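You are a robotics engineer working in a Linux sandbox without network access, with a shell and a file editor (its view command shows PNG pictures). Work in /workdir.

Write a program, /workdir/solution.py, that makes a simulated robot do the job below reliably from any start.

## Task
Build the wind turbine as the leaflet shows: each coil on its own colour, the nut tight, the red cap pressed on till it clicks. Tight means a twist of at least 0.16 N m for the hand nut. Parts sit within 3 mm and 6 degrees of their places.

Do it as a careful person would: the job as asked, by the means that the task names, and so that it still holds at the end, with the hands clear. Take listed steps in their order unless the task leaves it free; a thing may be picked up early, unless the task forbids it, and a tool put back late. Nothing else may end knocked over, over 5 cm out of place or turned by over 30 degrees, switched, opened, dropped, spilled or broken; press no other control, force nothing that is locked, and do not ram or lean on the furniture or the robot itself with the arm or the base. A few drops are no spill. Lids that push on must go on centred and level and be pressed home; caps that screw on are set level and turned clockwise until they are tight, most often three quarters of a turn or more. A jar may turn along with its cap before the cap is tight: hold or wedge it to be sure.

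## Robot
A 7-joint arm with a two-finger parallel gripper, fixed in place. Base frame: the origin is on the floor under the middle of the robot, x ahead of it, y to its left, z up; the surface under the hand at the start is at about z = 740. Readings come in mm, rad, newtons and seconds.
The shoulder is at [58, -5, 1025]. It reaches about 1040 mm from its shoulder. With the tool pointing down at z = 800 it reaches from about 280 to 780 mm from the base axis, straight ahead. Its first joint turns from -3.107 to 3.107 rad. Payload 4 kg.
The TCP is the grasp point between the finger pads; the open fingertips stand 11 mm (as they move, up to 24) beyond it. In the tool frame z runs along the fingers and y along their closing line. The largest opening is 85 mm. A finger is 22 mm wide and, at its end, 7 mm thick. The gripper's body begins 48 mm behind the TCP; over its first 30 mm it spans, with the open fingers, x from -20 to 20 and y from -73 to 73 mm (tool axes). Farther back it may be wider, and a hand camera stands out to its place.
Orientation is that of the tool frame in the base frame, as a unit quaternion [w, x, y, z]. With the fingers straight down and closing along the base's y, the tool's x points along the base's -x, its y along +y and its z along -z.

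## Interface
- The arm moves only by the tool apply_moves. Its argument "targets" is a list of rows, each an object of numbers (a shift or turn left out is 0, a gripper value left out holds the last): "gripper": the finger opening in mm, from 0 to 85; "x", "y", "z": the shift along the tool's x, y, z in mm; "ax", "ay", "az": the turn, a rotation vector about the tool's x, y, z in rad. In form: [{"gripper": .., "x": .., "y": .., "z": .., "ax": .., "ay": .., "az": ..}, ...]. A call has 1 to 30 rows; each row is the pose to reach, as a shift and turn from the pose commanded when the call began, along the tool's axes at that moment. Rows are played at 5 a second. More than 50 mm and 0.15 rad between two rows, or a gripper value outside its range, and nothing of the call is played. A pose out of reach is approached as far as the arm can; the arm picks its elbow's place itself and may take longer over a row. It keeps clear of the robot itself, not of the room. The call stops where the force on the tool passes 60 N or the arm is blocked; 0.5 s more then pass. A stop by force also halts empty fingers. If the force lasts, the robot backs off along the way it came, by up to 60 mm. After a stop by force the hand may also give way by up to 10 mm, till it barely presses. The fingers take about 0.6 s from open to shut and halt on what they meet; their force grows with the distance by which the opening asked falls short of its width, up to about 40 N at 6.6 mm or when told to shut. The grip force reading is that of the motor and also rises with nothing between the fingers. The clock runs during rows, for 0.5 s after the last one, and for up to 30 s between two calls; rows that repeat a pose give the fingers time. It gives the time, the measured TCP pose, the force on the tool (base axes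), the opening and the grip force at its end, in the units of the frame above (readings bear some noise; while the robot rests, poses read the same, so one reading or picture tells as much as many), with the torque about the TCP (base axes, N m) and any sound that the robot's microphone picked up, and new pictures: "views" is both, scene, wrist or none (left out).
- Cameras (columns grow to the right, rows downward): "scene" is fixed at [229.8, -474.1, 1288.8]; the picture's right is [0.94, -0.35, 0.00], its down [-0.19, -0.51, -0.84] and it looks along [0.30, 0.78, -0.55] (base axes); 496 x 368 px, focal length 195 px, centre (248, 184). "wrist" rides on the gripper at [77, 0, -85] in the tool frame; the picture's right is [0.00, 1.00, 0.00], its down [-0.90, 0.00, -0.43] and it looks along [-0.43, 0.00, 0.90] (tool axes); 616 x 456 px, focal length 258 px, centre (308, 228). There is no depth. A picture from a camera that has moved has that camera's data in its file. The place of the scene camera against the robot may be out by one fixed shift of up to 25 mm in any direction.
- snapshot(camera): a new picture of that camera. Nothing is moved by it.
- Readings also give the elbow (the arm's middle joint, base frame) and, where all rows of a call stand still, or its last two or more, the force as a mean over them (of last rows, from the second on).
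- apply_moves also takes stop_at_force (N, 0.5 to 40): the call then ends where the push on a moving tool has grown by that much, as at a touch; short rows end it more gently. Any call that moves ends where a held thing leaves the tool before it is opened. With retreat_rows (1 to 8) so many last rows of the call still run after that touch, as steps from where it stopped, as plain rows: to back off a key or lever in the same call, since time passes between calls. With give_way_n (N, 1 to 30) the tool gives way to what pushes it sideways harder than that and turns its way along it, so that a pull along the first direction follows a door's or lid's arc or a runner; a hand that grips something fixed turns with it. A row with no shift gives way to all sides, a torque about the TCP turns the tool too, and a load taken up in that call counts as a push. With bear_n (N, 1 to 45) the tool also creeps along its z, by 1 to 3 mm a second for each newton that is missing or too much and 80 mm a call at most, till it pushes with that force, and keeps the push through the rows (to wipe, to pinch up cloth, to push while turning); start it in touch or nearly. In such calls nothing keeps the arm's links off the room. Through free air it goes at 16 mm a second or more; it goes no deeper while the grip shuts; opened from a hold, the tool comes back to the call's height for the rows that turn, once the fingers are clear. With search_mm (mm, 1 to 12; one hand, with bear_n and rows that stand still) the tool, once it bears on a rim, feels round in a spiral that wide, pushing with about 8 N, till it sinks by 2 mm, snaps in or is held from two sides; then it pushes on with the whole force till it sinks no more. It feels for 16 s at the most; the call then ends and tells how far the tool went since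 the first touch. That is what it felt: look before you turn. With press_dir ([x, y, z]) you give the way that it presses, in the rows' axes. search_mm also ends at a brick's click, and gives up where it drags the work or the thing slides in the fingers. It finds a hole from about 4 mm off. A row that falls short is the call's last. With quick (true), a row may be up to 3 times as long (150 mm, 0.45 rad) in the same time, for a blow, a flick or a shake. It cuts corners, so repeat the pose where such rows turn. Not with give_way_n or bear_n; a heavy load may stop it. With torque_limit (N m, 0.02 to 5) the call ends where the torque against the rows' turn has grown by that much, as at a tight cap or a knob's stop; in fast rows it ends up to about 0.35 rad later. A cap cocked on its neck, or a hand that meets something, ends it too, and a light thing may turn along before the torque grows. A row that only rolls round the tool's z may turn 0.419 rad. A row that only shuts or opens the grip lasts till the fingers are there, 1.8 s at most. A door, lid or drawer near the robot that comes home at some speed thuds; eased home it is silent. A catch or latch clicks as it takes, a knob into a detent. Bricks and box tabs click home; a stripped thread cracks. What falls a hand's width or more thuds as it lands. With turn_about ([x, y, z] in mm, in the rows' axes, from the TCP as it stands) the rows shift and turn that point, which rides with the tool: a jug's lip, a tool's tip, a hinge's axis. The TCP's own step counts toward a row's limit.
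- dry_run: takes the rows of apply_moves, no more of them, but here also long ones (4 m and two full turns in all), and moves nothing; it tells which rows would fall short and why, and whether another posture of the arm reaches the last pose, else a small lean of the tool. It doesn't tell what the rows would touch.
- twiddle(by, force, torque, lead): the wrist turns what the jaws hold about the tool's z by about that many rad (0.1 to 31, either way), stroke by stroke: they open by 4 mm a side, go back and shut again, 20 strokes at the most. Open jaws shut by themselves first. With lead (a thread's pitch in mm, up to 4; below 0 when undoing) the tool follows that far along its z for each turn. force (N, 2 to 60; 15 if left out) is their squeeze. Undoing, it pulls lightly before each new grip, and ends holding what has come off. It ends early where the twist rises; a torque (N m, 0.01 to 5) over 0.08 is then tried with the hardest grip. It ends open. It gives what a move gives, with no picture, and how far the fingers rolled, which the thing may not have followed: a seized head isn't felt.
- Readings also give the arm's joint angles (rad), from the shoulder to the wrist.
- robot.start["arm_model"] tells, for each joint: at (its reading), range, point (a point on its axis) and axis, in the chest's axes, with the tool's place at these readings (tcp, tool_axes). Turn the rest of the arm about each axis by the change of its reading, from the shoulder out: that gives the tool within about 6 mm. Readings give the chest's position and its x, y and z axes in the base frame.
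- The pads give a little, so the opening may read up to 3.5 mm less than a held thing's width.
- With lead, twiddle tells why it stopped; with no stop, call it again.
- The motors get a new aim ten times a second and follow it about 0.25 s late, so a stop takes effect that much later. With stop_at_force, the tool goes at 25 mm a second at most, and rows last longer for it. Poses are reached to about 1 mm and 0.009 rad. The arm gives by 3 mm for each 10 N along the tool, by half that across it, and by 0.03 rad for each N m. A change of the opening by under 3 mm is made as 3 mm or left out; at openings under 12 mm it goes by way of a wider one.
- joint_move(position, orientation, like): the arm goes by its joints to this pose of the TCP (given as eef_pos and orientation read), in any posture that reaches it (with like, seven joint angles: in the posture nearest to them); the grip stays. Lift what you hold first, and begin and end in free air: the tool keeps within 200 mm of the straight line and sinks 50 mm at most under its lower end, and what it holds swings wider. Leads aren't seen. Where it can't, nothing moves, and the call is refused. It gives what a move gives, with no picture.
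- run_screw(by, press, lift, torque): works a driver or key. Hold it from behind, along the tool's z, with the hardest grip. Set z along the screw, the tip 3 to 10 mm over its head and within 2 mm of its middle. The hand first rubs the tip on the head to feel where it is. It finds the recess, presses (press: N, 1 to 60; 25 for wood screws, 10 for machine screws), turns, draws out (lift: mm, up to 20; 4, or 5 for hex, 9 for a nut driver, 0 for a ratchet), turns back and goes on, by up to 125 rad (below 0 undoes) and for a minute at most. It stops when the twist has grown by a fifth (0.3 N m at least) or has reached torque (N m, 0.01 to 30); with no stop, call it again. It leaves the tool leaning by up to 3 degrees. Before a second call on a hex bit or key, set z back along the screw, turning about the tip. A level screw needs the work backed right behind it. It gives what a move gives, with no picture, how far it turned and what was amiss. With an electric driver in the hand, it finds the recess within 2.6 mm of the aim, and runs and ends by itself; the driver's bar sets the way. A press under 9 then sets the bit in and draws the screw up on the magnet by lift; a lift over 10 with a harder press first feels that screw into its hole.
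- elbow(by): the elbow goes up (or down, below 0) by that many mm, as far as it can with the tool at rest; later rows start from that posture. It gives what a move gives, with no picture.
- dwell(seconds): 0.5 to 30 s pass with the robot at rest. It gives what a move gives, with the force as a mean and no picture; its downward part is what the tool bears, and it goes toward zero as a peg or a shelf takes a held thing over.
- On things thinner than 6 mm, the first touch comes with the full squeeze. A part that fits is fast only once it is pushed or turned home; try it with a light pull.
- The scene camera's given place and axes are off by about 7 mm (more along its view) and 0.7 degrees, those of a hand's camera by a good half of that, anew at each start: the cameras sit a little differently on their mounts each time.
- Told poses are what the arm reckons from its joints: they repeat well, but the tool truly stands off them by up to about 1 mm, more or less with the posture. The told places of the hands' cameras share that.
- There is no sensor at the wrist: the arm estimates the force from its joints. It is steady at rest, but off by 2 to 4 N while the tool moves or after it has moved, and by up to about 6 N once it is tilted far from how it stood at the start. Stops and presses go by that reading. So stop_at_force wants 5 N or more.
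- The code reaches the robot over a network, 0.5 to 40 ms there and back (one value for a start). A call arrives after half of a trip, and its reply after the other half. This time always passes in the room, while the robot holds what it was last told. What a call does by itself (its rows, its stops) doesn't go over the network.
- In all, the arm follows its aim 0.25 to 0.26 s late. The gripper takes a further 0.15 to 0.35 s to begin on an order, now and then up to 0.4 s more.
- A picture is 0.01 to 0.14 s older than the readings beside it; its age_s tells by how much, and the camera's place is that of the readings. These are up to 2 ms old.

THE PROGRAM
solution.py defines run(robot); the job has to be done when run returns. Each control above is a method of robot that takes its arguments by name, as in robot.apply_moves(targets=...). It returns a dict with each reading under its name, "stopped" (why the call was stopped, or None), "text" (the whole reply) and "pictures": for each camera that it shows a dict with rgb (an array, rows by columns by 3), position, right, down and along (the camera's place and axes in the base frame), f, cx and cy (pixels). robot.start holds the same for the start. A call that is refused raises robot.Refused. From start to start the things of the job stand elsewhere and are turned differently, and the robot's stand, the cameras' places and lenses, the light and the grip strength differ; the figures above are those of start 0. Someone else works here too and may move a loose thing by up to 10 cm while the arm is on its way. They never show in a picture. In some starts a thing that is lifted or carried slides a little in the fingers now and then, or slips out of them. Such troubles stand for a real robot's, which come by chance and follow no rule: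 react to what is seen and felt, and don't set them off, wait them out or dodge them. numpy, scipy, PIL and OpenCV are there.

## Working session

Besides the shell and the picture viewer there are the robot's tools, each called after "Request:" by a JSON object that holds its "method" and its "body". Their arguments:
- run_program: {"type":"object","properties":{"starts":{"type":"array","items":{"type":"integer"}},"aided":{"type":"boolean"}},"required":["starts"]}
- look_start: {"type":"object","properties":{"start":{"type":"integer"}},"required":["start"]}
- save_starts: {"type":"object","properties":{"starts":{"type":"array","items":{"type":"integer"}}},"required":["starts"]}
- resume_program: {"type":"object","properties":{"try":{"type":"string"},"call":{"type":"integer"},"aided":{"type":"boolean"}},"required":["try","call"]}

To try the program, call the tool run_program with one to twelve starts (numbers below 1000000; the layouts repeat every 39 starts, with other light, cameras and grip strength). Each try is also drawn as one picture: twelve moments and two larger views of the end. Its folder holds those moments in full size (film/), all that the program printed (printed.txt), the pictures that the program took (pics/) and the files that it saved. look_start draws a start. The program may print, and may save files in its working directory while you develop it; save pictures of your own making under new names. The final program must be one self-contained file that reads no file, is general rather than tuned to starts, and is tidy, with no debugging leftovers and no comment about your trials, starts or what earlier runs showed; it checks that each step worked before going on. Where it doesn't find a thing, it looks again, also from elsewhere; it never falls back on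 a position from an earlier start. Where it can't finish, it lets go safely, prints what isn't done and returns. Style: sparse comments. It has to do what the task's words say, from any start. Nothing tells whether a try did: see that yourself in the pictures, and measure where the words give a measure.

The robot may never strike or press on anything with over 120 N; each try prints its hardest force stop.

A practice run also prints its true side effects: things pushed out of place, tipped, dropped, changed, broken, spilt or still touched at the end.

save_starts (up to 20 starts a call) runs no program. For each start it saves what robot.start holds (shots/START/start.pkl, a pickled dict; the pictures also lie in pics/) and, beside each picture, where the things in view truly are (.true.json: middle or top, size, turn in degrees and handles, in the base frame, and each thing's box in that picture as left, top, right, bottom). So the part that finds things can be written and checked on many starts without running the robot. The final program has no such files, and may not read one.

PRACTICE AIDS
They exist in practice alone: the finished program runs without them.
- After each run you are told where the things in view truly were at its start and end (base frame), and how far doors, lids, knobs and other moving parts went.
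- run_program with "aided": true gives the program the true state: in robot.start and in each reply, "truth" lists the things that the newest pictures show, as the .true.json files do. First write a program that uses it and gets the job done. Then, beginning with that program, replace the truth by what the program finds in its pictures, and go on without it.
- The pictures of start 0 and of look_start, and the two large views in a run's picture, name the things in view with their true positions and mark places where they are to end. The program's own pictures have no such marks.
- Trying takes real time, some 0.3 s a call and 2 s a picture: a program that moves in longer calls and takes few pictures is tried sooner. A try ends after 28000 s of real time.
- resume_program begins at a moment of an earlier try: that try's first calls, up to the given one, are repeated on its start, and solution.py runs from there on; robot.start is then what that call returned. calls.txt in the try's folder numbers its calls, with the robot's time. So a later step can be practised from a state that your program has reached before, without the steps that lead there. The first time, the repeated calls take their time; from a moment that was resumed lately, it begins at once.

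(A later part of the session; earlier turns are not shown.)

```bash
cd /workdir; cat src/e_plan.py
```

```text
# ---------------------------------------------------------------- planning

FAR, CRUISE, SHAFT_REACH = 30.0, 82.0, 645.0
LEANS = {"scoop": (0, 18, -18), "nut": (0,), "cap": (0,), "bush": (0, 35),
         **{c + " coil": (0, 18, -18, 35, -35) for c in COLOURS}}
ANY_LEAN = (0, -18, 35, -35, -48, -60)
Grasp = namedtuple("Grasp", "hold width opening cost")
Plan = namedtuple("Plan", "part grasp tool seat")
Pull = namedtuple("Pull", "tool shift")


class Seat(namedtuple("Seat", "kind parent offset")):
    """A place for a part: on a built part or, without a parent, on the table."""

    @property
    def pose(self):
        return self.parent.pose @ self.offset if self.parent else self.offset

    @property
    def on_shaft(self):
        return bool(self.parent) and gap(self.offset[:3, 3], (0, 0)) < 1


def pinch(at, yaw, lean, height, width, past=None):
    """The tool pose whose pads close on the upright line through a point, their lowest corner at a height."""
    R, side = attitude(yaw, lean), 1 if lean >= 0 else -1
    offset = 11 - 7.5 * min(abs(lean) / (35 * DEG), 1.3) if past is None else 22 * np.cos(lean) - past
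    return frame(at + polar(side * offset, yaw, height) - R @ [side * 11, 0, tip_length(width)], R)


def grasps(kind, leans=None):
    """The ways to hold a part, in its own frame and leaving out symmetric twins."""
    shape, found = SHAPES[kind], []
    for lean in np.array(leans or LEANS.get(kind, (35,))) * DEG:
        if kind == "scoop":
            for a, flip in itertools.product(np.arange(54, 127, 12) * DEG, (-1, 1)):
                hold = pinch(polar(SCOOP_ARC - 1.3, a), a + flip * np.pi / 2, lean, 36, 7)
                found.append(Grasp(hold, 6 + 5 * abs(np.sin(lean)), 22, 25 * abs(lean) + 3 * abs(a - np.pi / 2)))
        elif kind.endswith("disc"):
            # The pads have to come down between the inner pegs.
            ways = [(a, 0, 0) for a in range(0, 120, 15)] if shape.pegs is None else \
                [(0, 0, 0), (-6, 0, 2), (6, 0, 2), (60, -1.3, 0)]
            for turn, shift, cost in ways if abs(lean) > 30 * DEG else ():
                yaw = turn * DEG + (shape.pegs or 0)
                hold = pinch(polar(shift, yaw), yaw + np.pi * (lean < 0), lean, shape.thickness + 5.5, 26)
                found.append(Grasp(hold, 26, 40, cost + 12 * abs(lean)))
        else:
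            width = 2 * shape.radius
            found.append(Grasp(pinch(np.zeros(3), 0.0, lean, 2.5, width), width, width + 14, 12 * abs(lean)))
    return found


def side_grasps(kind):
    """The ways to hold a part that lies on its side, with the pads just clear of what it lies on."""
    radius = SHAPES[kind].radius
    width, height, past, yaws = (66.6, 28, 4.6, (-90, 90)) if kind == "scoop" else \
        (2 * radius, 1.5, min(radius - 1.8, 12), (0,))
    return [Grasp(pinch(np.zeros(3), yaw * DEG, side * lean * DEG, height, width, past), width, width + 15,
                  abs(lean - 55) / 8) for lean in (55, 45, 65, 35, 75, 90) for side in (1, -1) for yaw in yaws]


def twins(shape, pose):
    """The poses in which a part looks the same; of a round part, one has its y level."""
    if not shape.period:
        pose = pose @ flat([0, 0, 0], np.arctan2(pose[2, 1], pose[2, 0]))
    poses = [pose]
    if tilt_of(pose) > FALLEN and shape.fallen is not shape:
        poses.append(pose @ frame(UP * shape.height, rot([np.pi, 0, 0])))
    return np.array([p @ flat([0, 0, 0], a) for p in poses for a in np.arange(0, 6.28, shape.period or 10 * DEG)])


def backed(poses):
    """Tool poses drawn back along the fingers till these are clear of the shaft."""
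    return poses @ frame([0, 0, -70 if np.max(abs(heading(poses)[1])) > 0.3 else -42])


def lowest(poses, spheres):
    return (poses[:, 2, 3, None] + poses[:, 2, :3] @ spheres[:, :3].T - spheres[:, 3]).min(1)


def cylinder_gaps(points, cylinders):
    side = np.linalg.norm(points[:, None, :2] - cylinders[:, :2], axis=-1) - cylinders[:, 2]
    above = np.maximum(points[:, 2:] - cylinders[:, 4], cylinders[:, 3] - points[:, 2:])
    return (np.hypot(side.clip(0), above.clip(0)) + np.maximum(side, above).clip(None, 0)).min(1)


def to_state(T):
    """A tool pose as radius, azimuth, height, yaw from the azimuth and lean."""
    p, (yaw, lean) = T[..., :3, 3], heading(T)
    radius = np.linalg.norm((p - SHOULDER)[..., :2], axis=-1)
    return np.stack([radius, azimuth(p), p[..., 2], wrap(yaw - azimuth(p)), lean], -1)


def to_poses(states):
    radius, az, z, yaw, lean = states.T
    poses = np.tile(np.eye(4), (len(states), 1, 1))
    poses[:, :3, 3], poses[:, :3, :3] = polar(radius, az, z) + [SHOULDER[0], 0, 0], attitude(yaw + az, lean)
    return poses


def rows_between(a, b):
    radius, az, z, yaw, lean = np.moveaxis(b - a, -1, 0)
    length = np.sqrt(radius ** 2 + z ** 2 + (np.maximum(a[..., 0], b[..., 0]) * az) ** 2)
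    return np.maximum(length / 36, np.hypot(az + yaw, lean) / 0.125)


def between(a, b, density=1):
    n = int(rows_between(a, b) * density) + 1
    return a + (b - a) * (np.arange(1, n + 1) / n)[:, None]


def connect(start, goal, advance, table):
    """Grows a tree of free moves from either state till they meet; advance tells how far a move gets."""
    rng, trees = np.random.default_rng(0), ([[start]], [[goal]])
    low, high = np.minimum(start, goal), np.maximum(start, goal)
    low, high = [340, low[1] - 0.3, table + 110, low[3] - 0.4, -0.4], [700, high[1] + 0.3, table + 380, high[3] + 0.4, 0.6]

    def grow(tree, target):
        branch = tree[rows_between(np.array([b[-1] for b in tree]), target).argmin()]
        tip = advance(branch[-1], target)
        if tip is not branch[-1]:
            tree.append(branch := branch + [tip])
        return branch

    for k in range(2500):
        tree, other = trees[k % 2], trees[1 - k % 2]
        if k < 6:
            target = tree[0][0] + [0, 0, 60 * (k // 2), 0, 0]
        elif rng.random() < 0.5:
            target = rng.uniform(low, high)
        else:
            target = tree[rng.integers(len(tree))][-1] + rng.normal(0, [50, 0.1, 40, 0.2, 0.12])
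        branch = grow(tree, target)
        meeting = grow(other, branch[-1])
        if meeting[-1] is branch[-1]:
            return (branch + meeting[-2::-1])[::-1 if k % 2 else 1]
    raise Trouble("there is no free way for the arm")


def shorten(path, advance):
    """Cuts a path's corners where the way is free; each corner costs a pause."""
    def cost(p):
        return sum(rows_between(a, b) + 3 for a, b in zip(p, p[1:]))

    rng, tried = np.random.default_rng(0), set()
    for _ in range(90):
        if len(path) < 3:
            break
        i, j = np.sort(rng.choice(len(path) - 1, 2, replace=False))
        s, t = rng.uniform(-1, 1, 2).clip(0)
        a, b = path[i] + s * (path[i + 1] - path[i]), path[j + 1] + t * (path[j] - path[j + 1])
        trial = path[:i + 1] + [a] * int(s > 0) + [b] * int(t > 0) + path[j + 1:]
        if cost(trial) < cost(path) - 1 and (*a, *b) not in tried:
            tried.add((*a, *b))
            path = trial if advance(a, b) is b else path
    return path


class Bench:
    """What stands on the table, and the ways round it."""

    def __init__(self, table):
        self.table, self.things, self.ever_bare = table, [], np.zeros(CELLS, bool)
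        self.set_clutter(np.zeros((0, 3)), self.ever_bare)

    def set_clutter(self, tops, bare):
        columns = [tops[tops[:, 2] - d > self.table] - UP * d for d in range(0, 270, 30)]
        self.clutter, self.bare = cKDTree(np.vstack(columns + [[0, 0, 0]])), bare
        self.ever_bare |= bare

    def loose(self, kind=None):
        return [t for t in self.things if not t.built and kind in (None, t.kind)]

    def stack(self):
        return [t for t in self.things if t.built]

    def plate(self):
        """The topmost of the base and the built discs."""
        return [t for t in self.stack() if t.shape.radius > 80][-1]

    def besides(self, *things):
        return [t for t in self.things if t not in things]

    @staticmethod
    def missing(things):
        return {kind: n - sum(t.kind == kind for t in things) for kind, n in KIT.items()}

    def add_to_stack(self, part):
        part.built = True
        self.things = self.besides(part) + [part]

    def move_stack(self, change):
        for thing in self.stack():
            thing.pose = change @ thing.pose

    def open_seats(self):
        """The seats that the leaflet's current step still has to fill."""
        stack, plate = self.stack(), self.plate()
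        base, missing = stack[0], self.missing(stack)

        def vacant(seats):
            return [s for s in seats if not any(
                t.kind == s.kind and np.linalg.norm(t.at - s.pose[:3, 3]) < 10 for t in stack)]

        for colour in COLOURS:
            if missing[colour + " coil"]:
                return vacant([Seat(colour + " coil", base, flat(seat_offset(k)))
                               for k in range(6) if COLOURS[k % 3] == colour])
        if missing["bearing"] == 2:
            return [Seat("bearing", base, flat(UP * 28))]
        if plate is base:
            return [Seat("magnet disc", base, flat(UP * 40, -90 * DEG))]
        if missing["cover disc"]:
            pegs, top = plate.shape.pegs, plate.shape.thickness
            scoops = vacant([Seat("scoop", plate, flat(polar(49, a + pegs, top), a + pegs)) for a in THIRDS])
            above = "pegged disc" if missing["pegged disc"] else "cover disc"
            return scoops or [Seat(above, plate, flat(UP * (top + SCOOP_HEIGHT), pegs))]
        return [Seat(kind, plate, flat(UP * height))
                for kind, height in (("bearing", 23), ("bush", 35), ("nut", 47), ("cap", 63)) if missing[kind]][:1]

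    def clearance(self, poses, spheres, things):
        """The least gap round the arm at each pose; far below 0 where the pose is out of reach."""
        p, R = poses[:, :3, 3], poses[:, :3, :3]
        _, room, elbow, wrist = posture(p, R)
        ok, result = room >= -0.03, np.full(len(poses), -99.0)
        if not ok.any():
            return result
        forearm = wrist[:, None] + (elbow - wrist)[:, None] * np.linspace(0.15, 1, 6)[:, None]
        centres = np.concatenate([p[:, None] + spheres[:, :3] @ R.transpose(0, 2, 1), forearm], 1)[ok]
        radii = np.broadcast_to(np.r_[spheres[:, 3], [52] * 6], centres.shape[:2])
        low = centres[..., 2] - radii
        gaps = np.minimum(low - self.table + np.where(radii < 8, 14, 0), FAR)
        for thing in things:
            radius, height, slant = thing.shape.radius, thing.shape.height, thing.slant
            near = low < thing.at[2] + height + slant * radius + FAR
            near &= np.linalg.norm(centres[..., :2] - thing.at[:2], axis=-1) - radii < radius + slant * height + FAR
            if near.any():
                gaps[near] = np.minimum(gaps[near], cylinder_gaps(centres[near], thing.cylinders()) - radii[near])
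        distance = self.clutter.query(centres, distance_upper_bound=90)[0]
        result[ok] = np.minimum(gaps, distance - radii - 6).min(1)
        return result

    def worst(self, stages, spheres, things):
        """The least clearance over several stages, each an array with a pose for every option."""
        level = abs(stages[0][:, 2, 1]) < 0.36
        least = FAR * (level & (lowest(stages[0], spheres) > self.table - 0.5))
        for poses in stages:
            alive = least > 0
            if alive.any():
                least[alive] = np.minimum(least[alive], self.clearance(poses[alive], spheres, things))
        return least

    def route(self, start, goal, spheres, things):
        """Tool poses, a row each, that lead from start to goal clear of everything and above the parts."""
        ends = np.array([start, goal])
        slack, floors = np.minimum(self.clearance(ends, spheres, things) - 1, 5), lowest(ends, spheres) - 1

        def free(poses):
            away = np.linalg.norm(poses[:, None, :2, 3] - ends[:, :2, 3], axis=-1)
            ok = lowest(poses, spheres) >= np.minimum((floors + away).min(1), self.table + CRUISE - 6)
            ok &= posture(poses[:, :3, 3], poses[:, :3, :3])[1] > -0.02
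            return ok & (self.clearance(poses, spheres, things) >= np.minimum((slack + 0.25 * away).min(1), 16))

        def advance(a, b):
            states = between(a, b, 3)
            for k in range(0, len(states), 12):
                ok = free(to_poses(states[k:k + 12]))
                if not ok.all():
                    return states[k + ok.argmin() - 1] if k + ok.argmin() else a
            return b

        path = shorten(connect(*to_state(ends), advance, self.table), advance)
        rows = [s for a, b in zip(path, path[1:]) for s in [*between(a, b), b, b]]
        return list(to_poses(np.array(rows))[:-3]) + [goal]

    def rate(self, stages, opening, things):
        """A cost for each option: low with room to spare, infinite without."""
        clear = self.worst(stages, hand_spheres(opening), things)
        room = np.min([posture(poses[:, :3, 3], poses[:, :3, :3])[1] for poses in stages], 0)
        cost = 30 / (1 + clear.clip(0, 14)) + 14 * (0.45 - room).clip(0) + 20 * abs(stages[0][:, 2, 1])
        return np.where((clear > 1) & (room > 0), cost, np.inf)

    def rate_picks(self, tools, grasp, things):
        arrival = to_poses(to_state(raised(tools, CRUISE)))
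        return self.rate([tools, arrival] + [raised(tools, d) for d in (15, 35, 58)], grasp.opening, things)

    def hemmed_in(self, kind, pose):
        """Whether the finished turbine would keep the hand from a part that stands there."""
        base = self.things[0]
        tower = [base] + [Thing("cover disc", raised(base.pose, z)) for z in range(40, 174, 19)]
        return gap(pose[:3, 3], base.at) < 330 and not any(
            (self.rate_picks(twins(SHAPES[kind], pose) @ g.hold, g, tower) < 16).any() for g in grasps(kind, ANY_LEAN))

    def entry_height(self, seat):
        """How far over its seat a part has to be to come in from the side."""
        return self.things[0].at[2] + SHAFT_TOP + 10 - seat.pose[2, 3] if seat.on_shaft else 24.0

    def rate_places(self, seats, hold, grasp, part):
        """The seats in all their equivalent turns, the tool's pose at each, and their costs."""
        seats = [seat._replace(offset=o) for seat in seats for o in twins(SHAPES[seat.kind], seat.offset)]
        tools, height = np.array([seat.pose @ hold for seat in seats]), self.entry_height(seats[0])
        stages = [raised(tools, d) for d in np.linspace(0, height, 2 + int(height / 40))]
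        if seats[0].on_shaft:
            others = [t for t in self.loose() if t is not part]
            return seats, tools, self.rate(stages + [backed(tools)], grasp.opening, others)
        return seats, tools, self.rate(stages + [raised(tools, 50)], grasp.width + 8, self.besides(part))

    def plan(self, parts, seats, ways=None):
        """The part, grasp and seat that leave the most room, with a short way between them; or None."""
        best, least = None, np.inf
        for grasp, part in itertools.product(sorted(ways or grasps(seats[0].kind), key=lambda g: g.cost), parts):
            if grasp.cost > least:
                break
            tools = twins(part.shape, part.pose) @ grasp.hold
            pick_costs = grasp.cost + self.rate_picks(tools, grasp, self.besides(part))
            if pick_costs.min() < least:
                places, ends, costs = self.rate_places(seats, grasp.hold, grasp, part)
                costs = costs + pick_costs[:, None] + 0.06 * rows_between(to_state(tools)[:, None], to_state(ends))
                i, j = np.unravel_index(costs.argmin(), costs.shape)
                if costs[i, j] < least:
                    best, least = Plan(part, grasp, tools[i], places[j]), costs[i, j]
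        log("plan", seats[0].kind, len(ways or ()), round(least, 1), best and [round(heading(T)[1] / DEG) for T in (best.tool, best.seat.pose @ best.grasp.hold)])  #dbg
        return best

    def plan_move(self, part, seats):
        """A plan that takes a part to one of some seats on the table, with any grasp."""
        fallen = tilt_of(part.pose) > FALLEN and part.shape.radius < 80
        ways = (side_grasps(part.kind) if fallen else []) + grasps(part.kind, ANY_LEAN)
        return self.plan([part], seats, ways) if seats else None

    def free_seats(self, part):
        """Places on the bare table within easy reach, the roomiest first."""
        edge = distance_transform_edt(self.bare)[::8, ::8].ravel() * CELL
        spots = CORNER + 8 * CELL * np.argwhere(np.ones_like(self.bare[::8, ::8]))
        room, reach = edge - 10, np.linalg.norm(spots - SHOULDER[:2], axis=1)
        for thing in self.besides(part):
            room = np.minimum(room, np.linalg.norm(spots - thing.at[:2], axis=1) - thing.shape.radius)
        room -= part.shape.radius
        merit = np.minimum(room, 60) - 0.4 * (abs(reach - 520) - 90).clip(0)
        merit -= 0.02 * np.linalg.norm(spots - part.at[:2], axis=1)
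        merit[room < 12] = -np.inf
        best = []
        while len(best) < 8 and np.isfinite(merit.max()):
            best.append(spots[merit.argmax()])
            merit[np.linalg.norm(spots - best[-1], axis=1) < 60] = -np.inf
        return [Seat(part.kind, None, flat(np.r_[spot, self.table], a))
                for spot in best for a in np.arange(0, part.shape.period or 0.1, 30 * DEG)]

    def plan_handover(self, parts, seats):
        """A plan that sets one of the parts down where it can be taken with a grasp that suits a seat."""
        for part in sorted(parts, key=lambda t: gap(t.at, SHOULDER)):
            fitting = [g for g in grasps(part.kind) if np.isfinite(self.rate_places(seats, g.hold, g, part)[2]).any()]
            spots = self.free_seats(part)
            if not (fitting and spots):
                continue
            poses = np.array([twins(part.shape, spot.pose) for spot in spots]).reshape(-1, 4, 4)
            costs = np.min([g.cost + self.rate_picks(poses @ g.hold, g, self.besides(part)) for g in fitting], 0)
            costs = costs.reshape(len(spots), -1).min(1)
            good = [spot for spot, cost in zip(spots, costs) if cost < costs.min() + 3]
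            if plan := self.plan_move(part, good):
                return plan
        return None

    def plan_clearing(self, points):
        """A plan that takes the loose part nearest to the points out of the way."""
        def distance(p):
            return min(gap(p, point) for point in points)

        for part in sorted(self.loose(), key=lambda t: distance(t.at) - t.shape.radius)[:5]:
            spots = [s for s in self.free_seats(part) if distance(s.pose[:3, 3]) > distance(part.at) + 60]
            if distance(part.at) > 1 and (plan := self.plan_move(part, spots)):
                return plan
        return None

    def plan_ahead(self, seats):
        """A plan that uses or moves a part while the stack is still low enough to get at it; or None."""
        for part in self.loose() if len(self.stack()) > 7 else ():
            if self.hemmed_in(part.kind, part.pose):
                spots = [s for s in self.free_seats(part) if not self.hemmed_in(s.kind, s.pose)]
                plan = self.plan([part], seats) if part.kind == seats[0].kind else None
                if plan := plan or self.plan_move(part, spots):
                    return plan
        return None

    def plan_rescue(self, part):
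        """A plan that stands a fallen part up on the table or, failing that, lays it where this can be done."""
        seats = self.free_seats(part)
        plan = self.plan_move(part, seats)
        if plan or not seats or tilt_of(part.pose) < FALLEN or part.shape.radius > 80:
            return plan
        lying = np.array([shifted(pose, seat.pose[:3, 3]) for seat in seats if not yaw_of(seat.pose)
                          for pose in resting(part.kind, (90, -90))])
        costs = np.min([self.rate_picks(lying @ flat([0, 0, 0], np.pi / 2 * (part.kind != "scoop")) @ g.hold, g,
                                        self.besides(part)) for g in side_grasps(part.kind) if g.cost < 1], 0)
        return self.plan_move(part, [Seat(part.kind, None, pose) for pose in lying[costs < costs.min() + 1]])

    def plan_pull(self):
        """A grip on the shaft and a free shift that bring it within the upright hand's reach; or None."""
        base, loose = self.things[0], self.loose()
        tools = np.array([pinch(base.at, yaw, 35 * DEG, 36, 10) for yaw in np.arange(0, 6.28, 10 * DEG)])
        for length, side in itertools.product(range(10, 160, 5), (0, 15, -15, 30, -30, 45, -45)):
            shift = -polar(length, azimuth(base.at) + side * DEG)
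            if gap(base.at + shift, SHOULDER) > SHAFT_REACH - 10 or any(
                    gap(base.at + shift * k, t.at) < 93 + t.shape.radius for t in loose for k in (0.5, 1)):
                continue
            ends = np.array([shifted(tool, shift) for tool in tools])
            costs = self.rate([tools, ends, backed(tools), backed(ends)], 30, loose)
            if np.isfinite(costs.min()):
                return Pull(tools[costs.argmin()], shift)
        return None

    def next_plan(self, seats):
        """A plan that fills one of the seats, or does what is needed first."""
        kind, base = seats[0].kind, self.things[0]
        for part in self.loose():
            if (part.slant > 0.02 or part.at[2] > self.table + 3) and (plan := self.plan_rescue(part)):
                return plan
        parts = self.loose(kind)
        if not parts:
            raise Trouble(f"no {kind} was found")
        if gap(base.at, SHOULDER) > SHAFT_REACH and len(self.stack()) <= 7:
            plan = self.plan_pull() or (self.plan(parts, seats) if kind != "bearing" else None) \
                or self.plan_clearing([base.at - polar(90, azimuth(base.at))])
        else:
            plan = self.plan_ahead(seats) or self.plan(parts, seats)
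        plan = plan or self.plan_handover(parts, seats) \
            or self.plan_clearing([t.at for t in parts] + [seat.pose[:3, 3] for seat in seats])
        if plan is None:
            raise Trouble(f"there is no way to bring a {kind} to its place")
        return plan
```

```bash
cd /workdir; cat src/g_build.py src/z_debug.py
```

```text
# ---------------------------------------------------------------- building

PITCH, SWING, TIGHT = 1.25, 155 * DEG, 0.25
# How far over its seat a part may come to rest before it is screwed or pressed home.
STANDOFF = {"nut": 13.0, "cap": 5.0}
# Tries at a seat: a small turn, and whether to feel round for the hole.
TRIES = ((0, False), (0, True), (0, True), (2, True), (-2, True))


class Builder(Scout):
    def __init__(self, robot):
        super().__init__(robot)
        self.grasp, self.faults = None, []

    def holding(self):
        return -3.5 < self.arm.opening - self.grasp.width < 2.5

    def pick(self, plan):
        arm, (part, grasp, tool, _) = self.arm, plan
        self.target, part.pose = part, tool @ inv(grasp.hold)
        self.travel(raised(tool, CRUISE), grasp.opening)
        views = [self.look()]
        self.sight(part, views, 6)
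        arm.line(raised(part.pose @ grasp.hold, 30), rest=1, step=15)
        self.sight(part, views + [self.look()], 1)
        tool = part.pose @ grasp.hold
        if not arm.line(tool, 4, stop_at_force=8):
            if arm.pose[2, 3] > tool[2, 3] + 2.5:
                arm.rise(CRUISE)
                raise Trouble(f"the fingers met something beside the {part.kind}")
            arm.rise(2.5)
            grasp = grasp._replace(hold=inv(part.pose) @ arm.aim)
        self.grasp = grasp
        arm.grip(grasp.width - 8)
        log("   grip", arm.opening, arm.reply["grip_force"], arm.force)  #dbg
        if not self.holding():
            arm.grip(grasp.opening)
            arm.rise(CRUISE)
            raise Trouble(f"the {part.kind} is not between the fingers")
        self.held, self.in_hand = part, inv(grasp.hold)
        view = self.picture()
        fit = refine([view], part.shape, part.pose, self.bench.besides(part), (1, 1, 0.5, 0, 0, 0.05))
        log("   taken", pose_error(inv(view.tool) @ fit.pose, self.in_hand), round(fit.quality, 2), fit.count)  #dbg
        if fit.quality > 0.45:
            self.in_hand = inv(view.tool) @ fit.pose
        if not arm.rise(CRUISE, step=18):
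            raise Trouble(f"the {part.kind} did not come up")

    def check_hold(self, view):
        """Makes sure that the part is still held, and measures it anew if it has slid."""
        part = self.held
        if not self.holding():
            raise Trouble(f"the {part.kind} slipped out")
        axes = rot(UP * heading(view.tool)[0])

        def measure(span, turn, freedom):
            guess = search([view], part.shape, part.pose, (), span, turn, axes=axes[:, [2, 0, 1]])
            return better(*(refine([view], part.shape, pose, (), freedom, axes=axes) for pose in (part.pose, guess)))

        # One view can hardly tell a tilt or a shift from a slide, and it is the slide that weight favours.
        fit = measure((12, 0), 0, (0, 0.3, 1.5, 0, 0, 0))
        if part.shape.radius > 20:
            fit = better(fit, measure((12, 4), 12 * DEG, (1.5, 0.5, 1.5, 0.01, 0.04, 0.02)))
        change = inv(part.pose) @ fit.pose
        moved = max(np.linalg.norm(change[:3, 3]), 30 * np.linalg.norm(rotvec(change[:3, :3])))
        log("   hold", pose_error(inv(view.tool) @ fit.pose, self.in_hand), round(fit.quality, 2), fit.count, self.arm.opening, "SLID" * int(moved > 1 and fit.quality > 0.5))  #dbg
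        if moved > 1 and fit.quality > 0.5:
            part.pose, self.in_hand = fit.pose, inv(view.tool) @ fit.pose

    def goal(self, seat):
        return seat.pose @ inv(self.in_hand)

    def standoff(self, seat):
        """How far the held part's foot is over its seat."""
        pose = self.arm.pose @ self.in_hand
        return pose[2, 3] - seat.pose[2, 3] + 25 * max(tilt_of(inv(seat.pose) @ pose) - DEG, 0)

    def line_up(self, seat):
        """Measures the part in the hand, and the stack below it."""
        self.check_hold(self.watch_stack() if seat.parent else self.look())
        if seat.parent and tilt_of(self.grasp.hold @ self.in_hand) > 6 * DEG:
            raise Trouble(f"the {seat.kind} has tilted in the fingers")

    def insert(self, seat):
        """Lowers the held part into a seat, trying again where it meets a rim."""
        arm, entry, limit = self.arm, self.bench.entry_height(seat), STANDOFF.get(seat.kind, 4.0)
        height = entry - 6
        for turn, feel in TRIES:
            self.line_up(seat)
            checkpoint(self, "over the seat of " + seat.kind)  #dbg
            goal = seat.pose @ flat([0, 0, 0], turn * DEG) @ inv(self.in_hand)
            goal = shifted(goal, INJECT(seat, turn, feel))  #dbg
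            arm.line(raised(goal, height))
            arm.line(raised(goal, -0.5), 2.5 if height < 50 else 4, stop_at_force=8)
            if feel and self.standoff(seat) > limit:
                arm.bear(8, search_mm=3.5)
                arm.line(raised(arm.aim, -self.standoff(seat) - 0.5), 3, stop_at_force=8)
            log("   down", round(self.standoff(seat), 2), arm.force, pose_error(arm.pose, goal))  #dbg
            self.check_hold(self.picture())
            if self.standoff(seat) < limit:
                return
            height = min(self.standoff(seat) + 6, entry - 6)
            arm.rise(height + 6 - self.standoff(seat), step=5)
        raise Trouble(f"the {seat.kind} did not go down")

    def place(self, seat):
        arm, part, entry = self.arm, self.held, self.bench.entry_height(seat)
        self.travel(raised(self.goal(seat), entry))
        try:
            self.insert(seat)
        except Trouble:
            arm.rise(max(entry - self.standoff(seat), 0), step=5, stop_at_force=25)
            raise
        if seat.parent and part.kind == "nut":
            self.screw(self.standoff(seat))
        if seat.parent and part.kind == "cap":
            self.press()
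        arm.grip(self.grasp.width + 8)
        part.pose, self.held = seat.pose, None
        arm.line(backed(arm.aim) if seat.on_shaft else raised(arm.aim, 50), 15)
        views = [self.look()]
        if not (self.seated(seat, views, part) or seat.parent and self.track(views, 8) and self.seated(seat, views, part)):
            self.bench.things.remove(part)
            raise Trouble(f"the {part.kind} is not in its place")
        if seat.parent:
            self.bench.add_to_stack(part)

    def screw(self, left):
        """Runs the nut down in long strokes, then tightens it."""
        arm, width = self.arm, self.grasp.width
        for _ in range(14):
            by = to_state(arm.aim)[3] + SWING
            angle, done = arm.roll(by, width - 8, PITCH * by / (2 * np.pi), torque_limit=TIGHT)
            left -= PITCH * angle / (2 * np.pi)
            log("   left", left)  #dbg
            if left < (-1.0 if done else 2.5):
                break
            if not done:
                left -= PITCH * arm.roll(-0.6, width - 8)[0] / (2 * np.pi)
            arm.roll(to_state(arm.aim)[3] - SWING, width + 9)
        checkpoint(self, "run down")  #dbg
        for _ in range(3):
            arm.settle(arm.robot.twiddle(by=4, lead=PITCH, torque=TIGHT, force=20))
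            log(arm.reply["text"].split("chest axes")[1][55:].replace("\n", " | "), arm.reply["wrist_torque"])  #dbg
            if "rose to the torque" in (arm.reply["stopped"] or ""):
                return
        self.faults.append("the nut may not be tight")

    def press(self):
        """Presses the cap home, with the fingertips on its top if the grip alone does not do it."""
        arm = self.arm
        if "snap" not in arm.heard:
            arm.bear(18)
        if "snap" not in arm.heard:
            arm.grip(self.grasp.width + 8)
            arm.rise(32, step=10)
            arm.grip(0)
            arm.line(raised(arm.aim, -22), 2.5, stop_at_force=8)
            arm.bear(45)
            if "snap" not in arm.heard:
                arm.rise(-54 * GIVE, step=2)
                arm.rise(54 * GIVE)
            arm.rise(8)
        if "snap" not in arm.heard:
            self.faults.append("the cap was not heard to click")

    def pull_base(self, tool, shift):
        """Draws the base nearer by its shaft, since the nut and the cap need the hand upright over it."""
        arm, bench = self.arm, self.bench
        log("PULL", shift)  #dbg
        before = bench.things[0].at
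        self.travel(backed(tool), 30)
        if not self.track([self.look()], 3) or self.stale:
            raise Trouble("something has been moved")
        tool = shifted(tool, bench.things[0].at - before)
        if arm.line(tool, 5, stop_at_force=8):
            arm.grip(0)
            arm.line(shifted(tool, shift + UP), 4, stop_at_force=30)
            log("   pulled", arm.opening, arm.force, arm.reply["wrist_torque"])  #dbg
            bench.move_stack(frame((arm.pose - tool)[:3, 3] * [1, 1, 0]))
            arm.rise(-1)
            arm.grip(30)
        arm.line(backed(arm.aim), 15)
        if not self.track([self.picture()], 6):
            raise Trouble("the base is not where it was drawn to")

    def advance(self, seats):
        plan, self.arm.heard = self.bench.next_plan(seats), ""
        if isinstance(plan, Pull):
            return self.pull_base(*plan)
        if plan.seat.parent and plan.part.kind.endswith("disc"):
            # The disc will hide the stack.
            self.travel(raised(plan.seat.pose @ plan.grasp.hold, self.bench.entry_height(plan.seat)), 85)
            self.watch_stack()
        self.pick(plan)
        self.place(plan.seat)

    def free_hand(self):
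        """Sets a part that is still held down on the table."""
        if self.held and self.holding():
            seats, tools, costs = self.bench.rate_places(
                self.bench.free_seats(self.held), inv(self.in_hand), self.grasp, self.held)
            costs += 0.1 * rows_between(to_state(self.arm.aim), to_state(tools))
            if not np.isfinite(costs.min()):
                raise Trouble(f"there is no room to set the {self.held.kind} down")
            self.place(seats[costs.argmin()])
        elif self.held:
            self.bench.things.remove(self.held)
            self.held = None

    def take_stock(self):
        """Surveys the table; parts that are not on it may be in their seats, or have fallen."""
        bench, near = self.bench, (self.target.at if self.target else SHOULDER)
        chart = self.survey()
        for seat in bench.open_seats():
            if bench.missing(bench.things)[seat.kind] and self.seated(seat, chart.best_views(seat.pose[:3, 3])):
                bench.add_to_stack(Thing(seat.kind, seat.pose))
        self.hunt(chart, near)
        bench.set_clutter(*chart.clutter(bench.things))
        self.stale = False

    def build(self):
        """Works through the leaflet; gives up after several rounds in a row that add no part."""
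        bench, setbacks, best, reason = self.bench, 0, 0, None
        if resumed(self):  #dbg
            bench, self.unfold = self.bench, lambda: None  #dbg
        self.unfold()
        while setbacks < 14:
            try:
                self.free_hand()
                if self.stale:
                    self.take_stock()
                seats = bench.open_seats()
                if not seats:
                    return
                checkpoint(self, "before " + seats[0].kind)  #dbg
                if seats[0].kind == STOP_AT: return  #dbg
                self.advance(seats)
            except (Trouble, self.arm.robot.Refused) as trouble:
                log("TROUBLE", trouble)  #dbg
                self.stale, reason = True, trouble
                self.back_off()
            setbacks, best = (0, len(bench.stack())) if len(bench.stack()) > best else (setbacks + 1, best)
        self.faults.append(f"stopped, since {reason}" if reason else "stopped without headway")

    def finish(self):
        """Lets go, and takes the hand clear of everything."""
        try:
            self.free_hand()
            self.travel(frame([380, 0, self.bench.table + 330], attitude(0, 0)))
        except (Trouble, self.arm.robot.Refused) as trouble:
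            self.faults.append(f"the hand is not parked, since {trouble}")


def run(robot):
    builder = Builder(robot)
    builder.build()
    builder.finish()
    left = [f"{n} x {kind}" for kind, n in builder.bench.missing(builder.bench.stack()).items() if n]
    if left:
        builder.faults.append("not built in: " + ", ".join(left))
    print("Not done: " + "; ".join(builder.faults) if builder.faults else "The turbine is built.")


# ---- development tail
import glob, os, pickle, time
from PIL import Image
np.set_printoptions(suppress=True, precision=2, linewidth=220)
_T0 = time.time()
_CALLS = [0, 0.0]
STOP_AT = None
INJECT = lambda seat, turn, feel: np.zeros(3)


def log(*a):
    with open("log.txt", "a") as f:
        print(f"[{_CALLS[0]} {_CALLS[1]:.0f}s {time.time() - _T0:.0f}r]", *a, file=f)


def pose_error(a, b):
    return np.r_[a[:3, 3] - b[:3, 3], rotvec(a[:3, :3] @ b[:3, :3].T) / DEG].round(2).tolist()


class Spy:
    def __init__(self, robot):
        self._r, self.start, self.last = robot, robot.start, robot.start

    def __getattr__(self, name):
        f = getattr(self._r, name)
        if not callable(f) or isinstance(f, type):
            return f

        def call(**k):
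            _CALLS[0] += 1
            r = self.last = f(**k)
            _CALLS[1] = r.get("clock", _CALLS[1])
            with open("replies.txt", "a") as o:
                print(_CALLS[0], name, {a: (len(b) if a == "targets" else b) for a, b in k.items()}, r["text"].replace("\n", " | "), file=o)
            return r
        return call


def dump(b):
    T = b.bench.things
    return dict(things=[(t.kind, t.pose.copy(), t.built) for t in T], table=b.bench.table, clutter=None if b.bench.clutter is None else b.bench.clutter.data.astype(np.float32),
                bare=None if b.bench.bare is None else np.packbits(b.bench.bare), mount=b.mount, gains=b.gains, aim=b.arm.aim, bias=b.arm.bias, calls=_CALLS[0],
                held=None if b.held is None else (T.index(b.held), b.in_hand, tuple(b.grasp)))


def restore(b, d):
    b.bench = Bench(d["table"])
    for k, p, built in d["things"]:
        t = Thing(k, p); t.built = built; b.bench.things.append(t)
    b.bench.clutter = cKDTree(d["clutter"]); b.bench.bare = np.unpackbits(d["bare"]).reshape(CELLS) > 0
    b.bench.ever_bare = b.bench.bare.copy(); b.target = None
    b.mount, b.gains, b.calibrated, b.stale = d["mount"], d["gains"], True, False
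    b.arm.aim, b.arm.bias = d["aim"], d["bias"]
    if d["held"]:
        b.held, b.in_hand, b.grasp = b.bench.things[d["held"][0]], d["held"][1], Grasp(*d["held"][2])


def _key(r):
    return "/workdir/states/%.1f_%.0f_%.0f_%.0f.pkl" % (r["clock"], *r["eef_pos"])


def checkpoint(b, what):
    log("CHECKPOINT", what)
    pickle.dump(dump(b), open(_key(b.arm.robot.last), "wb"))
    if not os.path.exists("first.pkl"):
        pickle.dump(dump(b), open("first.pkl", "wb"))


def keep(b, view, picture):
    d = dict(picture={k: v for k, v in picture.items() if k != "rgb"}, opening=view.opening, mount=b.mount, gains=b.gains,
             things=[(t.kind, t.pose.copy(), t.built) for t in b.bench.things], truth=b.arm.reply.get("truth"),
             held=None if b.held is None else (b.bench.things.index(b.held), b.in_hand),
             png=cv2.imencode(".png", picture["rgb"])[1])
    pickle.dump(d, open("view%04d.pkl" % _CALLS[0], "wb"))


def resumed(b):
    r = b.arm.robot.start
    if r["clock"] < 1:
        return False
    files = glob.glob("/workdir/states/*.pkl")
    f = min(files, key=lambda f: np.abs(np.array(list(map(float, os.path.basename(f)[:-4].split("_")))) - [r["clock"], *r["eef_pos"]]).sum())
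    d = pickle.load(open(f, "rb"))
    restore(b, d); _CALLS[0] = d["calls"]
    log("resumed from", f, r["clock"], r["eef_pos"])
    return True


_run = run


def run(robot):
    try:
        _run(Spy(robot))
    except BaseException:
        import traceback
        log(traceback.format_exc())
        raise
    finally:
        import resource
        log("rss MB", resource.getrusage(resource.RUSAGE_SELF).ru_maxrss // 1024, "cpu", round(time.process_time()))
```

```bash
cd /workdir; cat t13.py lib.py; ls runs/ | tail -30; grep -n "SURVEY\|SUSPECT\|TROUBLE\|stray" runs/023*19/log.txt | head -30
```

```text
from lib import *
run=sys.argv[1]; a,b=int(sys.argv[2]),int(sys.argv[3])
ns=[n for n in sorted(int(f[-8:-4]) for f in glob.glob(f'runs/{run}/view*.pkl')) if a<=n<=b]
V=[load_view(run,n)[0] for n in ns]; V=[v for v in V if abs(v.tool[2,3]-1040)<5 and abs(heading(v.tool)[0])<0.05]
print(len(V),[v.tool[:2,3].round().tolist() for v in V])
ch=Chart(V,740); im=np.nan_to_num(ch.layer('light',10)).clip(0,255).astype(np.uint8)
Image.fromarray(im[::-1,::-1]).save('v/a.png')
import pickle,sys,time,os,glob
exec(''.join(open(f'/workdir/src/{n}.py').read()+'\n' for n in ('a_geom','b_parts','c_vision','c2_survey','c3_stray','d_arm','e_plan','f_scout','g_build','z_debug')))
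def log(*a): print(*a)
class Dummy: pass
def load_state(f):
    b=Builder.__new__(Builder); b.arm=Dummy(); b.held=None; restore(b,pickle.load(open(f,'rb'))); return b
def load_view(run,n):
    d=pickle.load(open(f'/workdir/runs/{run}/view{n:04d}.pkl','rb'))
    p=dict(d['picture'],rgb=cv2.imdecode(d['png'],1)); v=View(p,d['opening'],d['mount'],d['gains']); v.raw=p['rgb']
    T=[]
    for k,P,bu in d['things']:
        t=Thing(k,P); t.built=bu; T.append(t)
    return v,T,d
def overlay(v,things,others=None,box=None,k=2):
    im=cv2.resize(v.raw,None,fx=k,fy=k,interpolation=cv2.INTER_CUBIC)
    for t in things:
        pts,_,_,_=v.edges(t.shape,t.pose,[o for o in (others or things) if o is not t])
        for u in (v.project(carry(t.pose,pts))+.5)*k-.5: cv2.circle(im,tuple((u*16).astype(int).tolist()),12,(0,255,0),-1,cv2.LINE_AA,4)
    if box: im=im[box[1]*k:box[3]*k,box[0]*k:box[2]*k]
    return im
def show(ims,cols=2,name='v/a.png'):
    h=max(i.shape[0] for i in ims); w=max(i.shape[1] for i in ims)
    ims=[np.pad(i,((0,h-i.shape[0]),(0,w-i.shape[1]),(0,0))) for i in ims]
    while len(ims)%cols: ims.append(ims[0]*0)
    Image.fromarray(np.vstack([np.hstack(ims[i:i+cols]) for i in range(0,len(ims),cols)])).save('/workdir/'+name)
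def state_at(run,call):
    import re
    line=[l for l in open(f'/workdir/runs/{run}/replies.txt') if l.startswith(f'{call} ')][0]
    c=float(re.search(r'clock: ([\d.]+)',line)[1]); p=eval(re.search(r'eef_pos: (\[.*?\])',line)[1])
    return load_state('/workdir/states/%.1f_%.0f_%.0f_%.0f.pkl'%(c,*p))
018_start4
019_start0
019_start10
019_start18
019_start19
019_start3
019_start7
020_start0
020_start10
020_start18
020_start2
020_start3
020_start7
021_start0
021_start10
021_start14
021_start3
021_start5
021_start6
021_start8
021_start9
022_start5
023_start11
023_start12
023_start18
023_start19
023_start43
023_start5
023_start7
023_start9
33:[37 92s 114r] SURVEY missing {}
61:[42 119s 128r] TROUBLE something has been moved
94:[77 201s 185r]    stray yellow coil free 0.98 [458.9  233.65 747.72] 1 -> 0.99 [458.97 233.72 748.08] 0 275
95:[77 201s 185r] SURVEY missing {'magnet disc': 1}
115:[77 201s 285r] SUSPECT magnet disc [654.   309.   763.34] 7
126:[88 254s 327r]    stray magnet disc free 0.96 [654.63 311.39 752.9 ] 0 -> 0.96 [654.58 311.4  753.08] 0 1137
127:[88 254s 327r] SUSPECT magnet disc [576.   234.   763.34] 7
128:[88 254s 327r] SUSPECT magnet disc [640.33  77.86 780.95] 7
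140:[97 292s 346r] TROUBLE the yellow coil did not come up
183:[142 383s 412r]    stray yellow coil free 0.98 [453.66 236.51 747.53] 1 -> 0.95 [453.75 236.42 748.08] 0 275
184:[142 383s 412r] SURVEY missing {}
564:[439 942s 940r] TROUBLE the bearing did not come up
595:[471 1012s 987r]    stray bearing free 1.0 [470.4  434.39 745.96] 0 -> 1.0 [470.43 434.36 746.08] 0 280
596:[471 1012s 987r] SURVEY missing {}
```

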